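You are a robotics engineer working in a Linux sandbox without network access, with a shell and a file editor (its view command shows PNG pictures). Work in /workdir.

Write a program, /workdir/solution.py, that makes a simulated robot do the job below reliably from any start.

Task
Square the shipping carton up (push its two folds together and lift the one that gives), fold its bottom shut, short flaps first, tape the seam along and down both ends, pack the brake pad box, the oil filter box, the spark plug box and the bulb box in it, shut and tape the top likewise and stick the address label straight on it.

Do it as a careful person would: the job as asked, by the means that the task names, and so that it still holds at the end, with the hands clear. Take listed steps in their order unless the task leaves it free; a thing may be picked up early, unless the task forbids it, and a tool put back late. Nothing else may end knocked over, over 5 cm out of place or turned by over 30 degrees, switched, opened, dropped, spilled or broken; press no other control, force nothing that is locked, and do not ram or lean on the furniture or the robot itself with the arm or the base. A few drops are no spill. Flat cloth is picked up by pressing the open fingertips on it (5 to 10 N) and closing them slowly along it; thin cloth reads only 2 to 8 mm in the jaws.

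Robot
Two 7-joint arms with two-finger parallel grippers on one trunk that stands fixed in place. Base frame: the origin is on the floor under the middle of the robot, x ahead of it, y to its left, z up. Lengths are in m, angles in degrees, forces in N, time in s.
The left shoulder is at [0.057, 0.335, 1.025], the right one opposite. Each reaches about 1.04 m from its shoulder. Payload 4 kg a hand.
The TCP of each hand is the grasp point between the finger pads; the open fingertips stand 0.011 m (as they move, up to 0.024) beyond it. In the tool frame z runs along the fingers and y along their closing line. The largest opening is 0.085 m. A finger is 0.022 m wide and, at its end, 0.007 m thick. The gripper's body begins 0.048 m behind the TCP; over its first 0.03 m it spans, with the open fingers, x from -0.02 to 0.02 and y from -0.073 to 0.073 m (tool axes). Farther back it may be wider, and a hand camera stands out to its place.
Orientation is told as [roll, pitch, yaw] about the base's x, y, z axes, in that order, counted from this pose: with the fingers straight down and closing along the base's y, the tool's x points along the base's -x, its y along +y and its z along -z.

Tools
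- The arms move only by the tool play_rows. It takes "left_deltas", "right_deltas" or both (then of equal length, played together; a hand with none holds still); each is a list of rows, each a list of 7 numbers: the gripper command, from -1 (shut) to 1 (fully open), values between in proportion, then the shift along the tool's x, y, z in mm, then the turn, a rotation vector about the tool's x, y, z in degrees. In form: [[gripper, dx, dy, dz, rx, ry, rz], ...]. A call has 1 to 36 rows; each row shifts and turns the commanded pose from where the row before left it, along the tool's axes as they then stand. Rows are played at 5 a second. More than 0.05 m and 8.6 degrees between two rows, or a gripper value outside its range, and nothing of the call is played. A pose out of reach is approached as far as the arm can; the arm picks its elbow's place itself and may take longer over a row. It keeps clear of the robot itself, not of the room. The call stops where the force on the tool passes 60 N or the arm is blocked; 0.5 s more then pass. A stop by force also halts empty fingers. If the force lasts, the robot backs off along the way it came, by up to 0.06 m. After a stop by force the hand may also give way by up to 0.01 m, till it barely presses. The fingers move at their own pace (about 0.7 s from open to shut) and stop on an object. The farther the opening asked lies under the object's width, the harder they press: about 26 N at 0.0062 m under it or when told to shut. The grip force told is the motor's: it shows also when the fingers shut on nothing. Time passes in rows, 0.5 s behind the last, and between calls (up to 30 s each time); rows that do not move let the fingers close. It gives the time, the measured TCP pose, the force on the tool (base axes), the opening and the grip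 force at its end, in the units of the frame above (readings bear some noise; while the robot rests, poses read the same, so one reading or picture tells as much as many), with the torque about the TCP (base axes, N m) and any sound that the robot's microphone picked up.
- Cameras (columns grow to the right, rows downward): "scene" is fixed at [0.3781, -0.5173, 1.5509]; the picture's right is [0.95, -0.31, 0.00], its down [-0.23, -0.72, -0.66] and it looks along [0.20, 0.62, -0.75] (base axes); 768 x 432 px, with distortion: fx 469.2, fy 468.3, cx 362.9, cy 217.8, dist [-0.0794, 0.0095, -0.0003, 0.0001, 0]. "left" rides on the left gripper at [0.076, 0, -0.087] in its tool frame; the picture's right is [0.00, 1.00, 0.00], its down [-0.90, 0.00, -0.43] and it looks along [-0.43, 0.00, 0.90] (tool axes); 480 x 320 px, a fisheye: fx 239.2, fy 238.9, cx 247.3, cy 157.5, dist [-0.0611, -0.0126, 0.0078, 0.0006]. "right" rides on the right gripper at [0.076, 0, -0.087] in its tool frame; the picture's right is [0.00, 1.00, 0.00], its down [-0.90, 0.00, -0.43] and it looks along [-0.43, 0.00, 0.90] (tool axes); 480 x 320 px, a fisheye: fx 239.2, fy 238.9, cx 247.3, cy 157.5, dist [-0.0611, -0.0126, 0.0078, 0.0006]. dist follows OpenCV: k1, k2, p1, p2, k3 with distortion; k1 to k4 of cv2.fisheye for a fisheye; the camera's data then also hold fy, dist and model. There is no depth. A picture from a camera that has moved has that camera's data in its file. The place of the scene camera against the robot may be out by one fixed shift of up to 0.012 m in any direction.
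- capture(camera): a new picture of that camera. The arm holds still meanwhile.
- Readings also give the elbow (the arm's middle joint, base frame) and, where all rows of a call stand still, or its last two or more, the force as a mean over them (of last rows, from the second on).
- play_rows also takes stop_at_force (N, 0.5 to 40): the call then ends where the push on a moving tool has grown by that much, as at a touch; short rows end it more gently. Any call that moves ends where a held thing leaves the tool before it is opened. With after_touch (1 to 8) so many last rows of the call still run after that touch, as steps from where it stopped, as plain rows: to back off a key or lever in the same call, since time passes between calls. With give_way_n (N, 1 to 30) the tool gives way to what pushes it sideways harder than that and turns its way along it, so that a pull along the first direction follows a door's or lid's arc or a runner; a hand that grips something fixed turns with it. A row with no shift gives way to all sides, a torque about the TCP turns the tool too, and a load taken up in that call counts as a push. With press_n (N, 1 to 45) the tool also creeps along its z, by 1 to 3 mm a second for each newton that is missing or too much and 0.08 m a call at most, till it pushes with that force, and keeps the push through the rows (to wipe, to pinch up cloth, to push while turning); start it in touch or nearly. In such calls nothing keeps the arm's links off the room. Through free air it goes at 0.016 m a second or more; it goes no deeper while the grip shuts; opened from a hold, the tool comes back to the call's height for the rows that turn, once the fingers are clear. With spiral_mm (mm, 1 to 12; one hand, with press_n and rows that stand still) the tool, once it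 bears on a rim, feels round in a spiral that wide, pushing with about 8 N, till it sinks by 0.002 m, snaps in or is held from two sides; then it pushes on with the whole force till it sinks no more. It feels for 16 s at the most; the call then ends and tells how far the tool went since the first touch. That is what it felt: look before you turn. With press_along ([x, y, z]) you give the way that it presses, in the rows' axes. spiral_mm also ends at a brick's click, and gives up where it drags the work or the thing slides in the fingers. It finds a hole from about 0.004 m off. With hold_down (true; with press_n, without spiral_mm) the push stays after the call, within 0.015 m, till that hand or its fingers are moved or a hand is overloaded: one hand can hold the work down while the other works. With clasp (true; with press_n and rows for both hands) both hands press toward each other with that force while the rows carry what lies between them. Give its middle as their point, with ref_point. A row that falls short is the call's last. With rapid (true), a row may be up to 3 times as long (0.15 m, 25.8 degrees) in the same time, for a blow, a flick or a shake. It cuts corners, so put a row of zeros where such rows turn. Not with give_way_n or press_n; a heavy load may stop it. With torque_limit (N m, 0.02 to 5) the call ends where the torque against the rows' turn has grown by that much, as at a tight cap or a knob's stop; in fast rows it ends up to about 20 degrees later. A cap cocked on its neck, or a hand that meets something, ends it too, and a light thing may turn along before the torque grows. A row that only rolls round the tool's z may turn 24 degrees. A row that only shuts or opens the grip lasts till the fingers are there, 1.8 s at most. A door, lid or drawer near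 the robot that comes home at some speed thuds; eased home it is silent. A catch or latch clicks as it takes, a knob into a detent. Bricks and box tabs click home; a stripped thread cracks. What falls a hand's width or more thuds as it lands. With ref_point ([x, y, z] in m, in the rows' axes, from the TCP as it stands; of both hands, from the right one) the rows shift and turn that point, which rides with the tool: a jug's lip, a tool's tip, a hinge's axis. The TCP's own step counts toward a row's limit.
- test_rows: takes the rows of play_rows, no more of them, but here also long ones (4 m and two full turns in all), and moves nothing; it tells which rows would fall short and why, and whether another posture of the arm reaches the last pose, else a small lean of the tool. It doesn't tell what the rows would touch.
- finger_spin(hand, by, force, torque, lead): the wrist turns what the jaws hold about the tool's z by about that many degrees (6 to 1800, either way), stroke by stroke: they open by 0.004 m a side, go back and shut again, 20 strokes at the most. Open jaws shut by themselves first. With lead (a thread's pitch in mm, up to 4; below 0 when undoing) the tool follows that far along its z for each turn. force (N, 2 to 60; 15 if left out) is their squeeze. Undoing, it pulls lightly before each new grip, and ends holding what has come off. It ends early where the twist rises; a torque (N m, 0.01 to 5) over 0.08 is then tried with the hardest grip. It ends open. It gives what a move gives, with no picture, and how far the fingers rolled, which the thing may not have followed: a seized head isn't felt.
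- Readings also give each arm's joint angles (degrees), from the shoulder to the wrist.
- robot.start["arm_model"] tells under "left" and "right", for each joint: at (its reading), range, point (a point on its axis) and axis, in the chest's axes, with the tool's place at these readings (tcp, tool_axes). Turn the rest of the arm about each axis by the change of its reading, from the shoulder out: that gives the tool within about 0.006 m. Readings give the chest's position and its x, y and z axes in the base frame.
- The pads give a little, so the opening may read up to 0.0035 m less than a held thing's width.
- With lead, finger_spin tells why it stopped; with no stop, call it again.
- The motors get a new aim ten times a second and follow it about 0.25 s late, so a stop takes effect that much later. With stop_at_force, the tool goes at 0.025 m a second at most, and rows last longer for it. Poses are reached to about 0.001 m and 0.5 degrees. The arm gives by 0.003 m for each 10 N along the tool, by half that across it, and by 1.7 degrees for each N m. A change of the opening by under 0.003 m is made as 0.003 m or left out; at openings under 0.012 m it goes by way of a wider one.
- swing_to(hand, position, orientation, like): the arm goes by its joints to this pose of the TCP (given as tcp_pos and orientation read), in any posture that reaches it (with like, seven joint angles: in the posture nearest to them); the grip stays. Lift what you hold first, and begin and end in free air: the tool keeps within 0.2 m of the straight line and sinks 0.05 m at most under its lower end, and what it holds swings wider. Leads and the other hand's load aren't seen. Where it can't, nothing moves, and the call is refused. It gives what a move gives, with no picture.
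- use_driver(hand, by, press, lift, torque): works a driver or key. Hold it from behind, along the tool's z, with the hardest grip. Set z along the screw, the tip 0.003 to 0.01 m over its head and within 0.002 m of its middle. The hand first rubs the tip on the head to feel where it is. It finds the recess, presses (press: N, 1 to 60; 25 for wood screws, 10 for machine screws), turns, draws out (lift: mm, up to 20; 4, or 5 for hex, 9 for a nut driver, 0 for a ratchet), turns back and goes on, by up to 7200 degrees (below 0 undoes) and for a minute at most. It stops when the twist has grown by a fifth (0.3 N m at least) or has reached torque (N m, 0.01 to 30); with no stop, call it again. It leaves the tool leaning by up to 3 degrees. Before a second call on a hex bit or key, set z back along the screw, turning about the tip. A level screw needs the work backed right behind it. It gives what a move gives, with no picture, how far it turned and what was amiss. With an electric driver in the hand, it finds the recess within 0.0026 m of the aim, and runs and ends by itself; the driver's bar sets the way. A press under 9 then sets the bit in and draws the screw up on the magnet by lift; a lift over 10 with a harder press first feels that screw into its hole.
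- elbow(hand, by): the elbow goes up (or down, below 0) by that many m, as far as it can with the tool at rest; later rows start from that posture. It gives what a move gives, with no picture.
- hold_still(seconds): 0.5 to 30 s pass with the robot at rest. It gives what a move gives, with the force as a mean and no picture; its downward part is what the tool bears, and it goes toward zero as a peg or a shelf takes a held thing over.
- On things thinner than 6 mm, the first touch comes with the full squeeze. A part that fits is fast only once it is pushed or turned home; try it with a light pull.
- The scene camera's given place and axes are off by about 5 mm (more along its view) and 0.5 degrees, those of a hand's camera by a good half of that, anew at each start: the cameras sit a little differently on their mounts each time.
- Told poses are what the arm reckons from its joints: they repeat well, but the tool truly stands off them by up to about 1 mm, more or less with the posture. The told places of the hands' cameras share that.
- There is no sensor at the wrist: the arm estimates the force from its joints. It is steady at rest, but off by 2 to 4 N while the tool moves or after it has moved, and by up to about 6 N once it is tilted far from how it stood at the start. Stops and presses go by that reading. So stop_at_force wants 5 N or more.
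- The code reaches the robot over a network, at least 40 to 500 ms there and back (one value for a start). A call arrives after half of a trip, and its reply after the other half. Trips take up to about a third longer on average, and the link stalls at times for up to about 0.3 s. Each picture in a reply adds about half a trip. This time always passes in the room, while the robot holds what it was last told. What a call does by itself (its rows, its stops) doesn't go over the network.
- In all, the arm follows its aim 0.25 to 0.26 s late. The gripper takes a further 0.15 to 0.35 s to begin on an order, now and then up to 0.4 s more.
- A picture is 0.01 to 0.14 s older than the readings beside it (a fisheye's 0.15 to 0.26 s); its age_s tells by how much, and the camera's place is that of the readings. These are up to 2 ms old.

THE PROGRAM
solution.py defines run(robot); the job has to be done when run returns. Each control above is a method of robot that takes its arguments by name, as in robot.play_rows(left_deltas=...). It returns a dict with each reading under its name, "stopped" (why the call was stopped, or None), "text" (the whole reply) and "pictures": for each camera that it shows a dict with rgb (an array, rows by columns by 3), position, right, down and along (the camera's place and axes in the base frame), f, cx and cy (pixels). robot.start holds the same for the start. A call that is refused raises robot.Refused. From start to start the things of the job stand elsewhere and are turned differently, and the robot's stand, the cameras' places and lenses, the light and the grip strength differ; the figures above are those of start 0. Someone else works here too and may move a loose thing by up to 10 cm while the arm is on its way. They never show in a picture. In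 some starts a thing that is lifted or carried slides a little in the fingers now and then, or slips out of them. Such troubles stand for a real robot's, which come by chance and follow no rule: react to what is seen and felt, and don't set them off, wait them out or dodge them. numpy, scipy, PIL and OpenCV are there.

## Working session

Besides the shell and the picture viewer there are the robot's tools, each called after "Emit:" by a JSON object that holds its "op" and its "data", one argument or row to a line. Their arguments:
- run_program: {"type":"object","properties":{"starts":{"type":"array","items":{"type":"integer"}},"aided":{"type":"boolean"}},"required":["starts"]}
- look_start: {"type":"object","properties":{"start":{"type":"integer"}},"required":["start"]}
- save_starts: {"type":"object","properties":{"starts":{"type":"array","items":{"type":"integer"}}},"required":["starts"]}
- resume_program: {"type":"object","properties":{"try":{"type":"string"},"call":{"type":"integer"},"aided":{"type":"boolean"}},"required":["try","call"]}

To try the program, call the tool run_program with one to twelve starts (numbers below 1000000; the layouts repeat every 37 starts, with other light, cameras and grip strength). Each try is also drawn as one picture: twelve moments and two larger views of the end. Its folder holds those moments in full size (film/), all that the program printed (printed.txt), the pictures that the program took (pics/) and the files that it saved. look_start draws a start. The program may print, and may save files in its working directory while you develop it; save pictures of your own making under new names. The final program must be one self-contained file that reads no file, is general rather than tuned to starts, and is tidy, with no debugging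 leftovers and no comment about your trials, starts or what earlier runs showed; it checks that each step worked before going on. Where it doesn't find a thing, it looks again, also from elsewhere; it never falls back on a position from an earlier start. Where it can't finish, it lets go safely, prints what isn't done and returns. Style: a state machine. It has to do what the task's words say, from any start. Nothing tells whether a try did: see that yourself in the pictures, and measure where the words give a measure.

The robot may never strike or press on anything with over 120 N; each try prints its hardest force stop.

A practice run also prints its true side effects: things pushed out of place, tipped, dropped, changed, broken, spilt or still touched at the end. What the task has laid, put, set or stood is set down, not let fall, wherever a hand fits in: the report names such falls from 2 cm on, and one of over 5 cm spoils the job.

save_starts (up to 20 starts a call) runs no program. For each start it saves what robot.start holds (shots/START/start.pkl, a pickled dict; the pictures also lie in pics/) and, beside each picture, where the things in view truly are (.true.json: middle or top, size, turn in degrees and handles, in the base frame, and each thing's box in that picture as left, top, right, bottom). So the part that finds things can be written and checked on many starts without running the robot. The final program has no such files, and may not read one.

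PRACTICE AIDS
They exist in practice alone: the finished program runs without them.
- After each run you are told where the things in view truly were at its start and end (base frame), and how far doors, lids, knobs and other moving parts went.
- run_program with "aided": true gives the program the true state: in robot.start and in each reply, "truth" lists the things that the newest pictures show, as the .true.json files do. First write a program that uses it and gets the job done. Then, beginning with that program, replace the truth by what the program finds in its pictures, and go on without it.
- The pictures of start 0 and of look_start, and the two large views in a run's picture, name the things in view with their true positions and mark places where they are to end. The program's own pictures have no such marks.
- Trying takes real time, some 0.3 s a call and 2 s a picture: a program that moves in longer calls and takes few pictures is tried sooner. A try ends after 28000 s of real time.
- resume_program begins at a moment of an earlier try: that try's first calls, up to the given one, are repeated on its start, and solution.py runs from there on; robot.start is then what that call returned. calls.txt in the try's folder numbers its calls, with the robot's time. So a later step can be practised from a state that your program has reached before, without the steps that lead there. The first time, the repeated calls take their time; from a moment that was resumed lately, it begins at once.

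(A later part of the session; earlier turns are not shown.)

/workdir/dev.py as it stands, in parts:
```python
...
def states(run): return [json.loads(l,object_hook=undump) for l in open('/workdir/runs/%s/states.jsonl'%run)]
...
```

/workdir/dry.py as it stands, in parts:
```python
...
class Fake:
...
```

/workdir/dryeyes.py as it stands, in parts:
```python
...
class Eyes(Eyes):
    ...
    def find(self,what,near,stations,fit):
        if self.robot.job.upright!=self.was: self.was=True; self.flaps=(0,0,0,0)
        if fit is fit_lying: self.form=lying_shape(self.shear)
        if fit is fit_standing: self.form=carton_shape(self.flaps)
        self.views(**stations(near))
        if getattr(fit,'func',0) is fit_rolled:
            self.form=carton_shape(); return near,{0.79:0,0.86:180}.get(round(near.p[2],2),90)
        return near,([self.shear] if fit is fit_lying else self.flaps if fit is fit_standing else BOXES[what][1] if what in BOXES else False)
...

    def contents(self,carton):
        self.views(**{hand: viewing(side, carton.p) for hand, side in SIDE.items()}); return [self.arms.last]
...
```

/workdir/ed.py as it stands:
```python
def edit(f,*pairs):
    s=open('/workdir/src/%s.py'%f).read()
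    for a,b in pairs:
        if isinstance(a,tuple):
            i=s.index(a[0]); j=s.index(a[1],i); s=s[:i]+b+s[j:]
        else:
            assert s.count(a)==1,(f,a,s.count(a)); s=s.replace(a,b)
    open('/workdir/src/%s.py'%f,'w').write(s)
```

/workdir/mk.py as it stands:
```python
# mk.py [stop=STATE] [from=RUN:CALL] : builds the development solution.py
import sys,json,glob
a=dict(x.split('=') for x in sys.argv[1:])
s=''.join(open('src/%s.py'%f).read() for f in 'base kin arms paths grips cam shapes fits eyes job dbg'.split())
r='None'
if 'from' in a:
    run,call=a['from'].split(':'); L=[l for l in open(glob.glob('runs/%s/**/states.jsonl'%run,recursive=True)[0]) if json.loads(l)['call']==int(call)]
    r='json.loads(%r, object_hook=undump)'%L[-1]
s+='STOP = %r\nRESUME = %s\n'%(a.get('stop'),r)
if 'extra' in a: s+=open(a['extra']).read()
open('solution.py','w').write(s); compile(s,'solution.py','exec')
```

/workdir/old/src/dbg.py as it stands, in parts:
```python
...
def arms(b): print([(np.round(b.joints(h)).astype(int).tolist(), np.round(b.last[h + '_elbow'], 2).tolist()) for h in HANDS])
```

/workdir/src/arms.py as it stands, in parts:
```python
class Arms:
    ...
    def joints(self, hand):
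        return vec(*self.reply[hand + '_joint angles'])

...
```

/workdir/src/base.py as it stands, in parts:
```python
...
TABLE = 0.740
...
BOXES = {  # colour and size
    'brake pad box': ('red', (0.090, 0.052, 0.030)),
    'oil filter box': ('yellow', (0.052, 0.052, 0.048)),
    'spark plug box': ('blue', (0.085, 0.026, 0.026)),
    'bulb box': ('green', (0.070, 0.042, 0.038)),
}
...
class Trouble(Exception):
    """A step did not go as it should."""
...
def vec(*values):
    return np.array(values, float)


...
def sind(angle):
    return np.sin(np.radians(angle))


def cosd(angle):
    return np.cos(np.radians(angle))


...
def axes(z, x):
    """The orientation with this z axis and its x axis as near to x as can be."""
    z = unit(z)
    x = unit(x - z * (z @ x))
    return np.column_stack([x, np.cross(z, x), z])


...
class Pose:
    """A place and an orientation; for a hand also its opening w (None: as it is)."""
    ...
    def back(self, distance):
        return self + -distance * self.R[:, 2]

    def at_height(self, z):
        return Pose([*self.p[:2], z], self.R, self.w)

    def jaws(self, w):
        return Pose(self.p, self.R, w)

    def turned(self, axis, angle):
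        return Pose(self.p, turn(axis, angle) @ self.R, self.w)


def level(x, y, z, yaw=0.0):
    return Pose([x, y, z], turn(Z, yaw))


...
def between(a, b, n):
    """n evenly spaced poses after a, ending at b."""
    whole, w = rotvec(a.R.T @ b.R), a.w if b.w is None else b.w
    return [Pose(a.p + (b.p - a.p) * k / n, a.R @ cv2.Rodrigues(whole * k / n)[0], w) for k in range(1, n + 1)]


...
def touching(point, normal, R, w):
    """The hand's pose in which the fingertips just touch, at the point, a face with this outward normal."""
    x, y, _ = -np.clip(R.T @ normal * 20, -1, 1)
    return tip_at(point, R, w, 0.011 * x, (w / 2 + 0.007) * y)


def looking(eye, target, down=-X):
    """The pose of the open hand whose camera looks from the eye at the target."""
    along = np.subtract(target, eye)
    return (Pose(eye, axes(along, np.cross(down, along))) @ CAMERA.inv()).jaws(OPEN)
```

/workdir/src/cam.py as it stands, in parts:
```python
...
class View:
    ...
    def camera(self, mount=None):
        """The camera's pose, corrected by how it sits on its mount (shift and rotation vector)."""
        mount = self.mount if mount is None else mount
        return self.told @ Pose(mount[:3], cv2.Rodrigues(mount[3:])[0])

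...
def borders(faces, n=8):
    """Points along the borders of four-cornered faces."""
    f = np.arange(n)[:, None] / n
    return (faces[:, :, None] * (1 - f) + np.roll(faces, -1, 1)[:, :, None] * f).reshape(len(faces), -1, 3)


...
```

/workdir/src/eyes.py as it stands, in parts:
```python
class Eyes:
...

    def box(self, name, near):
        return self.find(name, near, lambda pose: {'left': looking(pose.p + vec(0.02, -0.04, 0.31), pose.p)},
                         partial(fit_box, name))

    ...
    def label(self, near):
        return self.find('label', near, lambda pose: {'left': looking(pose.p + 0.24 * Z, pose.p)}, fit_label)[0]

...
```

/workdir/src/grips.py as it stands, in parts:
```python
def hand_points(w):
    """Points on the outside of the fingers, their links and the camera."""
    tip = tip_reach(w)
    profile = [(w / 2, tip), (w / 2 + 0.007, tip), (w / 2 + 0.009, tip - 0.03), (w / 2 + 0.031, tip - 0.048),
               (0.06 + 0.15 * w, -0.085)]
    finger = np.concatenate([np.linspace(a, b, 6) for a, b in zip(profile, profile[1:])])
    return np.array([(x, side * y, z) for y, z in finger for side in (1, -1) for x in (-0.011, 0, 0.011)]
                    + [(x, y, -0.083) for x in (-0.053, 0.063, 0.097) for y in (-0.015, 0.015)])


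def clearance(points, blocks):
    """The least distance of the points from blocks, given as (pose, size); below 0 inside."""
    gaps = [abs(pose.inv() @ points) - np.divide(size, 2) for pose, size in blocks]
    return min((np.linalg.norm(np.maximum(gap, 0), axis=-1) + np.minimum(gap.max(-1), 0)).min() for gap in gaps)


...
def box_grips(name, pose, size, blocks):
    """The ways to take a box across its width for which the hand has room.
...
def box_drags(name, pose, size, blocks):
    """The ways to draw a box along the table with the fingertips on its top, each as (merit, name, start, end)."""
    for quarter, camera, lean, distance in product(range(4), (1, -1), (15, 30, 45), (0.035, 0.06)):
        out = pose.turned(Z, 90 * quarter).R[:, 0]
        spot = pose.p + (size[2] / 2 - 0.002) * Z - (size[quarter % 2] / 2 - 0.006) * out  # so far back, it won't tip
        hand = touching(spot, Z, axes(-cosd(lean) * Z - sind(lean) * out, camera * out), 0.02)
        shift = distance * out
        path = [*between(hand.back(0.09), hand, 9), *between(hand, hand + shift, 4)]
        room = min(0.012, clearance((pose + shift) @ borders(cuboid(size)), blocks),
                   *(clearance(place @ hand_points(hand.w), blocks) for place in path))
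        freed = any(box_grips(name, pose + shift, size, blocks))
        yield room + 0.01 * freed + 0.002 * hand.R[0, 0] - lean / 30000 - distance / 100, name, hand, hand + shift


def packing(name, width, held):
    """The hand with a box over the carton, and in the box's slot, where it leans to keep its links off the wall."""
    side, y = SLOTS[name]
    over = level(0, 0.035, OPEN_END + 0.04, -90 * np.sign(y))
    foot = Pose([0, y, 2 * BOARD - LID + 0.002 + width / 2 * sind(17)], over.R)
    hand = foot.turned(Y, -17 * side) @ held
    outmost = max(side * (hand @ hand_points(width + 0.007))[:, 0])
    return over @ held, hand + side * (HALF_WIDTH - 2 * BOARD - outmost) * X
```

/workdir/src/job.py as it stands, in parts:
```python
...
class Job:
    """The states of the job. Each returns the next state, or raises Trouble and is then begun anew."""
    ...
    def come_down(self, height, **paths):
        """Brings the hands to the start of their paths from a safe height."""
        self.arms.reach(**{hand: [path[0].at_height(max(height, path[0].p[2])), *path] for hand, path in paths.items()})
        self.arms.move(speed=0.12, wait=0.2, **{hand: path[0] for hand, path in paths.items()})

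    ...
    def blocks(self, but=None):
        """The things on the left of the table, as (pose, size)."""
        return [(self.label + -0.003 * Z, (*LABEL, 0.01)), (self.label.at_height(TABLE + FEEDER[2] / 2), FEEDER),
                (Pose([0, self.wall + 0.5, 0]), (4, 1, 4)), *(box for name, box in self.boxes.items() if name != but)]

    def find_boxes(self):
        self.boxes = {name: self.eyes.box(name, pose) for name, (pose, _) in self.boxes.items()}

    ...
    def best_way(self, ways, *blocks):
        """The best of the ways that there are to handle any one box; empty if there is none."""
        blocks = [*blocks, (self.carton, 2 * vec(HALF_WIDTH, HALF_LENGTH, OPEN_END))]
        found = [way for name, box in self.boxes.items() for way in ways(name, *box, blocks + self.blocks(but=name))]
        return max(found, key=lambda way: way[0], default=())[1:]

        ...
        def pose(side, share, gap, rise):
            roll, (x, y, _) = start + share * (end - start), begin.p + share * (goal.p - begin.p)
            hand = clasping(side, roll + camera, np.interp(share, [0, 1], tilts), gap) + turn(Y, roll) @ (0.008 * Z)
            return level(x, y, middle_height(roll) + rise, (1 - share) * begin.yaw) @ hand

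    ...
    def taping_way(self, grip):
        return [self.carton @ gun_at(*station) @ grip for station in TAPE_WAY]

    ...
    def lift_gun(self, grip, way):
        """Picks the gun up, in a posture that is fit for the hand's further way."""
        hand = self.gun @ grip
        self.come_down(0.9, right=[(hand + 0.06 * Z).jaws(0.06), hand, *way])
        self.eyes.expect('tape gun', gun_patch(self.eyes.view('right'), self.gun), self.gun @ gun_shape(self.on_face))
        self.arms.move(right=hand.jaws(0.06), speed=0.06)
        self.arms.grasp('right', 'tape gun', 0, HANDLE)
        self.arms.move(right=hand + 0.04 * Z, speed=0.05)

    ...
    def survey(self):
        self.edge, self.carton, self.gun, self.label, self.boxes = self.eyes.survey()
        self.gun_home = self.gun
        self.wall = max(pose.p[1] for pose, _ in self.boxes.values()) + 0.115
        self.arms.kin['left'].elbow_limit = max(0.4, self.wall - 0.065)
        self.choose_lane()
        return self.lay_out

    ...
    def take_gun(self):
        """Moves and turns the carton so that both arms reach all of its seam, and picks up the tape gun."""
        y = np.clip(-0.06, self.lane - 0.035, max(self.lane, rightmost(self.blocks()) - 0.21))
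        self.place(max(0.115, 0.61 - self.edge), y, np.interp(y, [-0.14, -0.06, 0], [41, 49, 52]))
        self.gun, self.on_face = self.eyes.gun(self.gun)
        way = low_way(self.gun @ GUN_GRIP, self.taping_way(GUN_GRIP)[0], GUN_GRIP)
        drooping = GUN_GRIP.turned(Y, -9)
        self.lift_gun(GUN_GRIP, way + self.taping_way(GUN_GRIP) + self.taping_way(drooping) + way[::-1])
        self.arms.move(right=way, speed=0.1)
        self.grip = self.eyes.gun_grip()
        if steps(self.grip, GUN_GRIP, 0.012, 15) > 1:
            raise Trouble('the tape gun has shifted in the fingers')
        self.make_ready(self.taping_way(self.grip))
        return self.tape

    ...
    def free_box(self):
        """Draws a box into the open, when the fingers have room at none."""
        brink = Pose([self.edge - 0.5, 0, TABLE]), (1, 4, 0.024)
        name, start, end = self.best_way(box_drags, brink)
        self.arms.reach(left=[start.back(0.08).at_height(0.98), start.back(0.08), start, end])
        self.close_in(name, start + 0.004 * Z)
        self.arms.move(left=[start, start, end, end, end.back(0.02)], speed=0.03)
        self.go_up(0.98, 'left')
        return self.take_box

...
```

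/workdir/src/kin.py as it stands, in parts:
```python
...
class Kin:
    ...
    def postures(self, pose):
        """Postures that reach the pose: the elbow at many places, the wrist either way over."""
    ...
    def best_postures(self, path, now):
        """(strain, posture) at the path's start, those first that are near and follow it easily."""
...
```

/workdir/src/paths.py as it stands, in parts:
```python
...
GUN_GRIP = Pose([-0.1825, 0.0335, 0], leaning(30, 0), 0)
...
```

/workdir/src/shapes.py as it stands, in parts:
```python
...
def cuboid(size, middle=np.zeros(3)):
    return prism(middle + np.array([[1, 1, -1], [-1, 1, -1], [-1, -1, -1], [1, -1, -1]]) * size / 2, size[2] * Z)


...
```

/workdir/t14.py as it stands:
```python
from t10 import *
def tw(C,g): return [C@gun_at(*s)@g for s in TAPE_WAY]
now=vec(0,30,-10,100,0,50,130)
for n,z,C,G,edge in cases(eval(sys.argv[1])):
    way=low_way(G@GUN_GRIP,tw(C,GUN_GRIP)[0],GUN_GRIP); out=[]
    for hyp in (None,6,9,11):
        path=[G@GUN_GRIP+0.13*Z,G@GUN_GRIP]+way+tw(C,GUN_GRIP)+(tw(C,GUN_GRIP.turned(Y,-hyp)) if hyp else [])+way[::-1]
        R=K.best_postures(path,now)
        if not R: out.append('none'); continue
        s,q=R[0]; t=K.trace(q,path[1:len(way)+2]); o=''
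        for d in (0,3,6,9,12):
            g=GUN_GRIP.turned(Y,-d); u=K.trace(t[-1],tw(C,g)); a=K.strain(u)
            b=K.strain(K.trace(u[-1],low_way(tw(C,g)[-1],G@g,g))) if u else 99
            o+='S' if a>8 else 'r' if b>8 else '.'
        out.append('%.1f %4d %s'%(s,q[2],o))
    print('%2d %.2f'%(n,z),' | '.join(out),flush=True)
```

```bash
cd /workdir; sed -i 's/for hyp in (None,6,9,11):/for hyp in (4,7,9):/; s/way+tw(C,GUN_GRIP)+(tw/way+(tw/' t14.py
(timeout 570 python3 t14.py "(0,1,2,4,9,7)" > /tmp/a.txt &  timeout 570 python3 t14.py "(13,17,32,36,20,29)" > /tmp/b.txt; wait); cat /tmp/a.txt /tmp/b.txt
```

```text
 0 0.86 3.9 -100 ..... | 3.4 -100 ..... | 3.4 -100 .....
 0 0.79 1.4  -30 ....S | 1.4  -30 ....S | 3.9  -20 .....
 1 0.86 3.4  -90 ..... | 3.3  -90 ..... | 3.3  -90 .....
 1 0.79 1.4  -20 ....S | 1.4  -20 ....S | 3.8    0 S....
 2 0.86 3.8  -60 ..SSS | 9.3 -110 ..... | 9.3 -110 .....
 2 0.79 1.4  -70 ....S | 1.4  -70 ....S | 3.9  -50 .....
 4 0.86 4.0  -50 ..SSS | 4.1 -100 ..... | 3.9 -100 .....
 4 0.79 1.4  -60 ....S | 1.4  -60 ....S | 3.7  -30 SSS..
 9 0.86 4.0    0 ..SSS | 4.0  -90 ..... | 3.7  -90 .....
 9 0.79 1.4  -40 ...SS | 1.5  -40 ...SS | 2.7  -30 ....S
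 7 0.86 3.7  -50 ..SSS | 4.5 -100 SS... | 4.2 -100 SS...
 7 0.79 1.4  -60 ....S | 1.4  -70 ....S | 2.8  -70 ....S
13 0.86 3.8  -40 ..SSS | 3.4 -100 ..... | 3.4 -100 .....
13 0.79 1.4  -50 ....S | 1.4  -50 ....S | 3.3  -50 ....S
17 0.86 3.1  -20 ..SSS | 3.2  -90 S.... | 3.2  -90 S....
17 0.79 1.5  -40 ...SS | 1.6  -40 ...SS | 3.7  -90 SS...
32 0.86 3.3  -30 ..SSS | 3.4 -100 ..... | 3.4  -90 SS...
32 0.79 1.2  -50 ....S | 1.3  -50 ....S | 1.8  -50 ....S
36 0.86 3.6  -50 ..SSS | 4.3 -100 SS... | 3.7 -100 SS...
36 0.79 1.4  -60 ....S | 1.5  -60 ....S | 2.9  -70 ....S
20 0.86 4.1  -40 ..SSS | 3.6 -100 ..... | 3.4 -100 .....
20 0.79 1.5  -70 ...SS | 2.1  -50 ....S | 3.6  -20 SSS..
29 0.86 4.0  -50 ..SSS | 5.0 -100 SSS.. | 3.8 -100 SSS..
29 0.79 1.5  -60 ....S | 1.7  -80 ...SS | 3.3  -70 ....S
```

```bash
cd /workdir; python3 - <<'E'
from ed import *
edit('job',("        drooping = GUN_GRIP.turned(Y, -9)\n",""),(" + self.taping_way(drooping)",""))
E
grep -n "see\|TROUBLE\|^#" runs/067_start40/out.txt | head -60; python3 - <<'E'
from dev import *
S=states('067_start40'); j=S[-1]['job']; print(j['label'].p,j['label'].yaw,{k:(v[0].p,v[0].yaw) for k,v in j['boxes'].items()})
E
```

```text
1:# survey call 0 t 0.0
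2:# lay_out call 7 t 18.0
3:   see 10 carton [0.6135, -0.0578, 0.74, 1.1273] [2.] 0.99 | true [0.614, -0.058, 0.746] 1.0 lw=2
6:# lay_out call 17 t 38.3
7:   see 20 carton [0.5569, -0.0748, 0.74, -0.045] [1.93] 0.99 | true [0.5575, -0.075, 0.746] 0.3 lw=2
8:# square call 20 t 40.8
10:# check_boxes call 32 t 83.5
11:   see 35 brake pad box [0.5154, 0.2118, 0.755, 115.1175] [0.09 0.05 0.03] 0.98 | true ([0.515, 0.213, 0.755], 115.0, 0, '')
12:   see 37 oil filter box [0.5146, 0.3593, 0.764, 42.3432] [0.05 0.05 0.05] 0.96 | true ([0.515, 0.36, 0.764], -137.0, 0, '')
13:   see 39 spark plug box [0.6253, 0.1987, 0.753, 83.4664] [0.08 0.03 0.03] 0.97 | true ([0.626, 0.199, 0.753], 84.0, 0, '')
14:   see 41 bulb box [0.601, 0.3091, 0.759, 95.5609] [0.07 0.04 0.04] 0.97 | true ([0.602, 0.309, 0.759], -85.0, 0, '')
15:# lay_out call 41 t 98.0
16:   see 44 carton [0.5581, -0.0932, 0.74, 0.5523] [88.21] 0.93 | true [0.559, -0.093, 0.819] 0.5 lw=88.3
17:# stand call 44 t 101.5
18:   see 47 carton [0.5579, -0.0928, 0.8185, 0.3286] 90.0 0.86 | true [0.559, -0.093, 0.819] 0.5 lw=88.3
19:# stand call 54 t 128.6
20:   see 57 carton [0.5361, -0.091, 0.8643, 0.5975] 180.0 0.77 | true [0.537, -0.0905, 0.864] 0.0 lw=89.2
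21:# fold call 57 t 131.9
22:   see 60 carton [0.5362, -0.0911, 0.8643, 0.6438] [0.96 1.44 0.71 1.47] 0.78 | true [0.537, -0.0905, 0.864] 0.0 lw=89.2
23:# fold call 75 t 173.0
24:   see 78 carton [0.5306, -0.0962, 0.8643, 0.8065] [52.45 89.93 51.47 89.87] 0.89 | true [0.532, -0.096, 0.864] 0.5 Kbf=51.5 fbf=51.4 ftf=1.6 lbf=87.1 lw=89.9 rbf=87.1
25:# take_gun call 78 t 175.3
26:   see 81 carton [0.5309, -0.0961, 0.8643, 0.6714] [52.77 90.03 51.98 89.81] 0.86 | true [0.532, -0.096, 0.864] 0.5 Kbf=51.5 fbf=51.4 ftf=1.6 lbf=87.1 lw=89.9 rbf=87.1
27:   see 90 carton [0.6057, -0.0645, 0.8643, 47.886] [52.34 89.94 51.6  90.24] 0.86 | true [0.6065, -0.065, 0.864] 48.1 Kbf=50.3 fbf=49.7 lbf=87 lw=90 rbf=86.9
28:   see 92 tape gun [0.7661, -0.5043, 0.769, -22.4831] 0.0 0.9 | true ([0.656, -0.404, 0.769], -23.0, 0, [[0.563, -0.384, 0.769]])
30:# tape call 99 t 217.8
41:# leave_seam call 131 t 287.9
42:# put_gun_back call 135 t 300.7
44:# check_tape call 142 t 316.2
45:   see 145 carton [0.6089, -0.0671, 0.8643, 48.2859] [84.88 90.   85.15 90.1 ] 0.89 | true [0.609, -0.067, 0.864] 48.6 Kbf=90.3 fbf=90.2 lbf=90 lw=89.9 rbf=90
46:   see 148 carton [0.6088, -0.0673, 0.8643, 48.415] [84.81 90.02 85.57 90.22] 0.89 | true [0.609, -0.067, 0.864] 48.6 Kbf=90.3 fbf=90.2 lbf=90 lw=89.9 rbf=90
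47:   see 159 carton [0.5424, -0.0902, 0.8643, 0.1561] [84.15 90.18 84.37 90.04] 0.92 | true [0.543, -0.0905, 0.864] 0.0 Kbf=90.3 fbf=90.2 lbf=90 lw=89.8 rbf=90
48:# turn_over call 163 t 362.8
49:   see 166 carton [0.5428, -0.0904, 0.8643, -0.027] 180.0 0.83 | true [0.543, -0.0905, 0.864] 0.0 Kbf=90.3 fbf=90.2 lbf=90 lw=89.8 rbf=90
50:# turn_over call 172 t 386.8
51:   see 175 carton [0.5326, -0.0909, 0.79, 0.3792] 0.0 0.82 | true [0.5335, -0.091, 0.79] 0.3 Ktf=0.9 lbf=89.9 lw=89.9 rbf=89.9
52:# take_box call 175 t 390.6
53:   see 178 carton [0.5328, -0.0907, 0.79, 0.1356] [1.62 2.73 1.03 1.96] 0.94 | true [0.5335, -0.091, 0.79] 0.3 Ktf=0.9 lbf=89.9 lw=89.9 rbf=89.9
54:   see 181 carton [0.533, -0.0907, 0.79, 0.1935] [1.22 2.25 1.13 2.02] 0.92 | true [0.5335, -0.091, 0.79] 0.3 Ktf=0.9 lbf=89.9 lw=89.9 rbf=89.9
55:   see 190 carton [0.5054, -0.013, 0.79, 0.1203] [1.87 0.71 0.62 0.9 ] 0.97 | true [0.506, -0.013, 0.79] 0.0 Ktf=0.9 lbf=89.9 lw=89.9 rbf=89.9
56:   see 193 brake pad box [0.5151, 0.212, 0.755, 114.5479] [0.09 0.05 0.03] 0.97 | true ([0.515, 0.213, 0.755], 115.0, 0, '')
57:   see 195 oil filter box [0.5142, 0.3595, 0.764, 43.3567] [0.05 0.05 0.05] 0.97 | true ([0.515, 0.36, 0.764], -137.0, 0, '')
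58:   see 197 spark plug box [0.6251, 0.1988, 0.753, 82.749] [0.08 0.03 0.03] 0.97 | true ([0.626, 0.199, 0.753], 84.0, 0, '')
59:   see 199 bulb box [0.6011, 0.3094, 0.759, 95.7051] [0.07 0.04 0.04] 0.94 | true ([0.602, 0.309, 0.759], -85.0, 0, '')
61:# pack_box call 205 t 444.0
62:# check_packed call 210 t 465.3
63:# take_box call 213 t 469.1
64:   see 216 carton [0.5054, -0.013, 0.79, 0.0469] [1.84 2.17 0.82 2.76] 0.96 | true [0.506, -0.013, 0.79] 0.0 Ktf=0.9 lbf=89.9 lw=89.9 rbf=89.9
65:   see 219 brake pad box [0.5153, 0.2118, 0.755, 115.1207] [0.09 0.05 0.03] 0.98 | true ([0.515, 0.213, 0.755], 115.0, 0, '')
66:   see 221 spark plug box [0.6252, 0.1991, 0.753, 82.4994] [0.08 0.03 0.03] 0.96 | true ([0.626, 0.199, 0.753], 84.0, 0, '')
67:   see 223 bulb box [0.6013, 0.3086, 0.759, 94.6626] [0.07 0.04 0.04] 0.96 | true ([0.602, 0.309, 0.759], -85.0, 0, '')
69:TROUBLE 226 the bulb box is not where it was [('take_box', 1491), ('close_in', 1191), ('expect', 1138)]
70:# take_box call 228 t 493.8
71:   see 231 carton [0.5053, -0.013, 0.79, 0.0409] [1.93 2.08 0.76 2.34] 0.97 | true [0.506, -0.013, 0.79] 0.0 Ktf=0.9 lbf=89.9 lw=89.9 rbf=89.9
72:   see 234 brake pad box [0.5148, 0.212, 0.755, 115.2006] [0.09 0.05 0.03] 0.98 | true ([0.515, 0.213, 0.755], 115.0, 0, '')
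73:   see 236 spark plug box [0.6254, 0.199, 0.753, 82.8471] [0.08 0.03 0.03] 0.95 | true ([0.626, 0.199, 0.753], 84.0, 0, '')
74:   see 238 bulb box [0.6835, 0.3033, 0.759, -87.272] [0.07 0.04 0.04] 0.55 | true ([0.68, 0.304, 0.759], -88.0, 0, '')
75:   see 240 bulb box [0.661, 0.3064, 0.759, -102.8525] [0.07 0.04 0.04] 0.32 | true ([0.68, 0.304, 0.759], -88.0, 0, '')
76:   see 242 bulb box [0.6786, 0.333, 0.761, 63.4316] [0.07 0.04 0.04] 0.19 | true ([0.68, 0.304, 0.759], -88.0, 0, '')
77:   see 244 bulb box [0.6602, 0.3058, 0.761, 76.2083] [0.07 0.04 0.04] 0.27 | true ([0.68, 0.304, 0.759], -88.0, 0, '')
[0.7632 0.2856 0.815 ] -0.08163842269311415 {'brake pad box': (array([0.5153, 0.2118, 0.755 ]), np.float64(115.12074699386137)), 'spark plug box': (array([0.6252, 0.1991, 0.753 ]), np.float64(82.49940767517077)), 'bulb box': (array([0.6013, 0.3086, 0.759 ]), np.float64(94.66255993873372))}
```

```bash
cd /workdir; python3 - <<'E'
from ed import *
edit('eyes',(('    def box(self, name, near):','    def contents'),'''    def box(self, name, near, label):
        def stations(pose):
            slant = 3 * max(0, 0.15 - np.linalg.norm((pose.p - label.p)[:2]))  # to see under the label's end
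            return {'left': looking(pose.p + vec(0.02 - slant, -0.04, 0.31), pose.p)}
        return self.find(name, near, stations, partial(fit_box, name))

'''))
edit('job',("self.eyes.box(name, pose)","self.eyes.box(name, pose, self.label)"))
edit('grips',("(15, 30, 45)","(15, 30, 45, 60)"))
E
cat > t15.py <<'E'
import dry as D
from dry import *
D.N='3'; r=Fake(3); r.swings=[]; job=r.job=Job(r); job.survey()
job.label=level(0.7632,0.2856,0.815,0); job.carton=level(0.505,-0.013,0.79)
brink = Pose([job.edge - 0.5, 0, TABLE]), (1, 4, 0.024)
for name,x,y,yaw in [('bulb box',0.68,0.304,-88),('bulb box',0.682,0.286,-90),('bulb box',0.665,0.286,0),('spark plug box',0.69,0.286,90),('spark plug box',0.68,0.27,60),('oil filter box',0.676,0.29,0),('brake pad box',0.676,0.29,90),('bulb box',0.74,0.37,0),('spark plug box',0.74,0.21,0)]:
    size=BOXES[name][1]; job.boxes={name:(level(x,y,TABLE+size[2]/2,yaw),size)}; print(name,x,y,yaw,end=': ')
    for _ in range(3):
        if job.best_way(box_grips): print('grip',end=''); break
        n,a,b=job.best_way(box_drags,brink); blocks=job.blocks(but=name)
        room=min(clearance(p@hand_points(a.w),blocks) for p in [*between(a.back(0.09),a,9),*between(a,b,4)])
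        path=[a.back(0.08).at_height(0.98),a.back(0.08),a,b]; R=job.arms.kin['left'].best_postures(path,job.arms.joints('left'))
        print('drag',(b.p-a.p).round(3),'lean %.0f'%np.degrees(np.arccos(-a.R[2,2])),'room %.3f'%room,'strain',R and round(R[0][0],1),end='; ')
        job.boxes[n]=(job.boxes[n][0]+(b.p-a.p),size)
    print()
E
timeout 570 python3 t15.py
```

```text
bulb box 0.68 0.304 -88: drag [-0.035 -0.001  0.   ] lean 60 room -0.002 strain 1.7; drag [-0.035 -0.001  0.   ] lean 30 room 0.013 strain 0.0; grip
bulb box 0.682 0.286 -90: drag [-0.035  0.     0.   ] lean 60 room -0.004 strain 1.3; drag [-0.035  0.     0.   ] lean 30 room 0.012 strain 0.0; grip
bulb box 0.665 0.286 0: grip
spark plug box 0.69 0.286 90: drag [ 0.   -0.06  0.  ] lean 15 room -0.014 strain 0.0; grip
spark plug box 0.68 0.27 60: drag [-0.052  0.03   0.   ] lean 60 room 0.000 strain 0.3; grip
oil filter box 0.676 0.29 0: drag [-0.035  0.     0.   ] lean 60 room -0.004 strain 1.5; grip
brake pad box 0.676 0.29 90: drag [ 0.   -0.06  0.  ] lean 15 room -0.005 strain 0.0; grip
bulb box 0.74 0.37 0: drag [-0.06  0.    0.  ] lean 15 room -0.003 strain 0.0; grip
spark plug box 0.74 0.21 0: drag [ 0.   -0.06  0.  ] lean 60 room -0.002 strain []; grip
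```

```bash
cd /workdir; python3 - <<'E'
from ed import *
edit('grips',('"""Points on the outside of the fingers, their links and the camera."""','"""Points on the outside of the fingers, their links, the camera and the wrist."""'),
("for y in (-0.015, 0.015)])","for y in (-0.015, 0.015)]\n                    + [(0.045 * cosd(a), 0.045 * sind(a), z) for a in range(0, 360, 45) for z in (-0.13, -0.19, -0.25)])"),
(("    for quarter, camera, lean, distance in product","def packing"),'''    for quarter, camera, lean, distance, inset in product(range(4), (1, -1), (15, 30, 45, 60), (0.035, 0.06), (0.006, 0.014)):
        out = pose.turned(Z, 90 * quarter).R[:, 0]
        spot = pose.p + (size[2] / 2 - 0.002) * Z - (size[quarter % 2] / 2 - inset) * out  # so far back, it won't tip
        hand = touching(spot, Z, axes(-cosd(lean) * Z - sind(lean) * out, camera * out), 0.02)
        shift = distance * out
        path = [*between(hand.back(0.09), hand, 9), *between(hand, hand + shift, 4)]
        room = min(0.012, clearance((pose + shift) @ borders(cuboid(size)), blocks),
                   clearance(np.array([place @ hand_points(hand.w) for place in path]), blocks))
        merit = room + 2 * min(room, 0) + 0.01 * any(box_grips(name, pose + shift, size, blocks))
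        yield merit + 0.002 * hand.R[0, 0] - lean / 30000 - distance / 100 - inset / 2, name, hand, hand + shift


'''))
edit('job',("        return max(found, key=lambda way: way[0], default=())[1:]","        ranked = (way[1:] for way in sorted(found, key=lambda way: -way[0]))\n        return next((way for way in ranked if self.arms.kin['left'].postures(way[1])), None)"),
('"""The best of the ways that there are to handle any one box; empty if there is none."""','"""The best of the ways to handle any one box that the left arm reaches; None if there is none."""'),
("        name, start, end = self.best_way(box_drags, brink)\n","        if not (best := self.best_way(box_drags, brink)):\n            raise Trouble('no box is within reach')\n        name, start, end = best\n"))
E
time timeout 570 python3 t15.py
```

```text
bulb box 0.68 0.304 -88: drag [-0.035 -0.001  0.   ] lean 60 room 0.003 strain 3.1; drag [-0.035 -0.001  0.   ] lean 30 room 0.013 strain 0.0; grip
bulb box 0.682 0.286 -90: drag [-0.035  0.     0.   ] lean 60 room 0.002 strain 2.6; drag [-0.035  0.     0.   ] lean 30 room 0.012 strain 0.0; grip
bulb box 0.665 0.286 0: grip
spark plug box 0.69 0.286 90: drag [-0.035  0.     0.   ] lean 60 room 0.004 strain 2.6; drag [-0.035  0.     0.   ] lean 30 room 0.018 strain 0.0; grip
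spark plug box 0.68 0.27 60: drag [-0.052  0.03   0.   ] lean 60 room 0.007 strain 0.3; grip
oil filter box 0.676 0.29 0: drag [-0.035  0.     0.   ] lean 60 room -0.004 strain 1.5; grip
brake pad box 0.676 0.29 90: drag [-0.035  0.     0.   ] lean 60 room 0.005 strain 2.9; drag [-0.035  0.     0.   ] lean 30 room 0.017 strain 0.0; grip
bulb box 0.74 0.37 0: drag [-0.06  0.    0.  ] lean 15 room -0.003 strain 0.0; grip
spark plug box 0.74 0.21 0: drag [ 0.   -0.06  0.  ] lean 30 room -0.002 strain []; grip
real	0m46.521s
user	0m46.395s
sys	0m0.072s
```

```bash
cd /workdir; python3 - <<'E'
from ed import *
edit('job',("        ranked = (way[1:] for way in sorted(found, key=lambda way: -way[0]))\n        return next((way for way in ranked if self.arms.kin['left'].postures(way[1])), None)",
"""        for _, name, hand, more in sorted(found, key=lambda way: -way[0]):
            if self.arms.kin['left'].best_postures([hand.back(0.08).at_height(0.98), hand], self.arms.joints('left')):
                return name, hand, more
        return None"""))
E
time timeout 570 python3 t15.py | tail -3; (timeout 400 python3 dry.py 0 1 2 4 7 9 > /tmp/a.txt &  timeout 400 python3 dry.py 13 17 32 36 20 29 > /tmp/b.txt; wait); cat /tmp/a.txt /tmp/b.txt
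```

```text
brake pad box 0.676 0.29 90: drag [-0.035  0.     0.   ] lean 60 room 0.005 strain 2.9; drag [-0.035  0.     0.   ] lean 30 room 0.017 strain 0.0; grip
bulb box 0.74 0.37 0: drag [-0.06  0.    0.  ] lean 15 room -0.003 strain 0.0; grip
spark plug box 0.74 0.21 0: drag [-0.06  0.    0.  ] lean 15 room -0.012 strain 0.0; grip
== 0 t=717  swings 16
   Bstand:247/roll:85           str 0.2 6.9 aa 0.409 hh 999 wall 0.071 sw 9.000
== 1 t=687  swings 11
== 2 t=718  swings 13
   Bstand:244/look              str 0.8 9.3 aa 0.337 hh 999 wall 0.078 sw 0.028
   Bstand:247/roll:85           str 0.5 9.3 aa 0.409 hh 999 wall 0.078 sw 9.000
   Btake_gun:278/lift_gun:144   str 0.2 1.4 aa 0.554 hh 999 wall 0.100 sw 0.010
== 4 t=702  swings 10
   Btake_gun:278/lift_gun:144   str 0.3 1.1 aa 0.485 hh 999 wall 0.120 sw 0.019
== 7 t=712  swings 13
   Btake_gun:278/lift_gun:144   str 0.2 1.1 aa 0.510 hh 999 wall 0.118 sw 0.019
   Ttake_gun:278/lift_gun:144   str 0.2 1.1 aa 0.504 hh 999 wall 0.118 sw 0.016
== 9 t=716  swings 17
   Bstand:244/look              str 0.2 7.9 aa 0.337 hh 999 wall 0.063 sw 0.026
   Bstand:247/roll:85           str 0.2 7.9 aa 0.409 hh 999 wall 0.063 sw 9.000
== 13 t=704  swings 9
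== 17 t=707  swings 16
== 32 t=712  swings 11
== 36 t=720  swings 13
   Bstand:247/roll:85           str 0.5 7.5 aa 0.409 hh 999 wall 0.033 sw 9.000
   Btake_gun:278/lift_gun:144   str 0.7 1.4 aa 0.480 hh 999 wall 0.101 sw 0.006
== 20 t=711  swings 13
   Bstand:244/look              str 0.2 9.2 aa 0.337 hh 999 wall 0.057 sw 0.027
   Bstand:247/roll:85           str 0.2 9.2 aa 0.409 hh 999 wall 0.057 sw 9.000
   Tstick_label:441             str 7.5 0.2 aa 0.241 hh 999 wall 0.073 sw 9.000
   Tstick_label:442             str 7.5 0.2 aa 0.190 hh  20 wall 0.073 sw 9.000
   Tstick_label:444             str 7.5 0.2 aa 0.304 hh 999 wall 0.073 sw 9.000
   Tcheck_label:448/right_hand_aside:59 str 7.5 0.2 aa 0.322 hh 999 wall 0.073 sw 0.148
   Tcheck_label:450/look        str 7.5 0.1 aa 0.289 hh 999 wall 0.073 sw 0.096
== 29 t=710  swings 11
   Btake_gun:278/lift_gun:144   str 0.6 1.4 aa 0.500 hh 999 wall 0.111 sw 0.008
real	0m50.991s
user	0m50.749s
sys	0m0.074s
```

```bash
cd /workdir; python3 - <<'E'
from ed import *
edit('job',("self.come_down(0.9, right=[(hand + 0.06 * Z).jaws(0.06), hand, *way])","self.come_down(0.97, right=[(hand + 0.06 * Z).jaws(0.06), hand, *way])"))
E
timeout 200 python3 dry.py 36 29 2; python3 mk.py; rm -rf old/src_068; cp -r src old/src_068
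```

```text
== 36 t=720  swings 13
   Bstand:247/roll:85           str 0.5 7.5 aa 0.409 hh 999 wall 0.033 sw 9.000
== 29 t=712  swings 11
== 2 t=720  swings 13
   Bstand:244/look              str 0.8 9.3 aa 0.337 hh 999 wall 0.078 sw 0.028
   Bstand:247/roll:85           str 0.5 9.3 aa 0.409 hh 999 wall 0.078 sw 9.000
```

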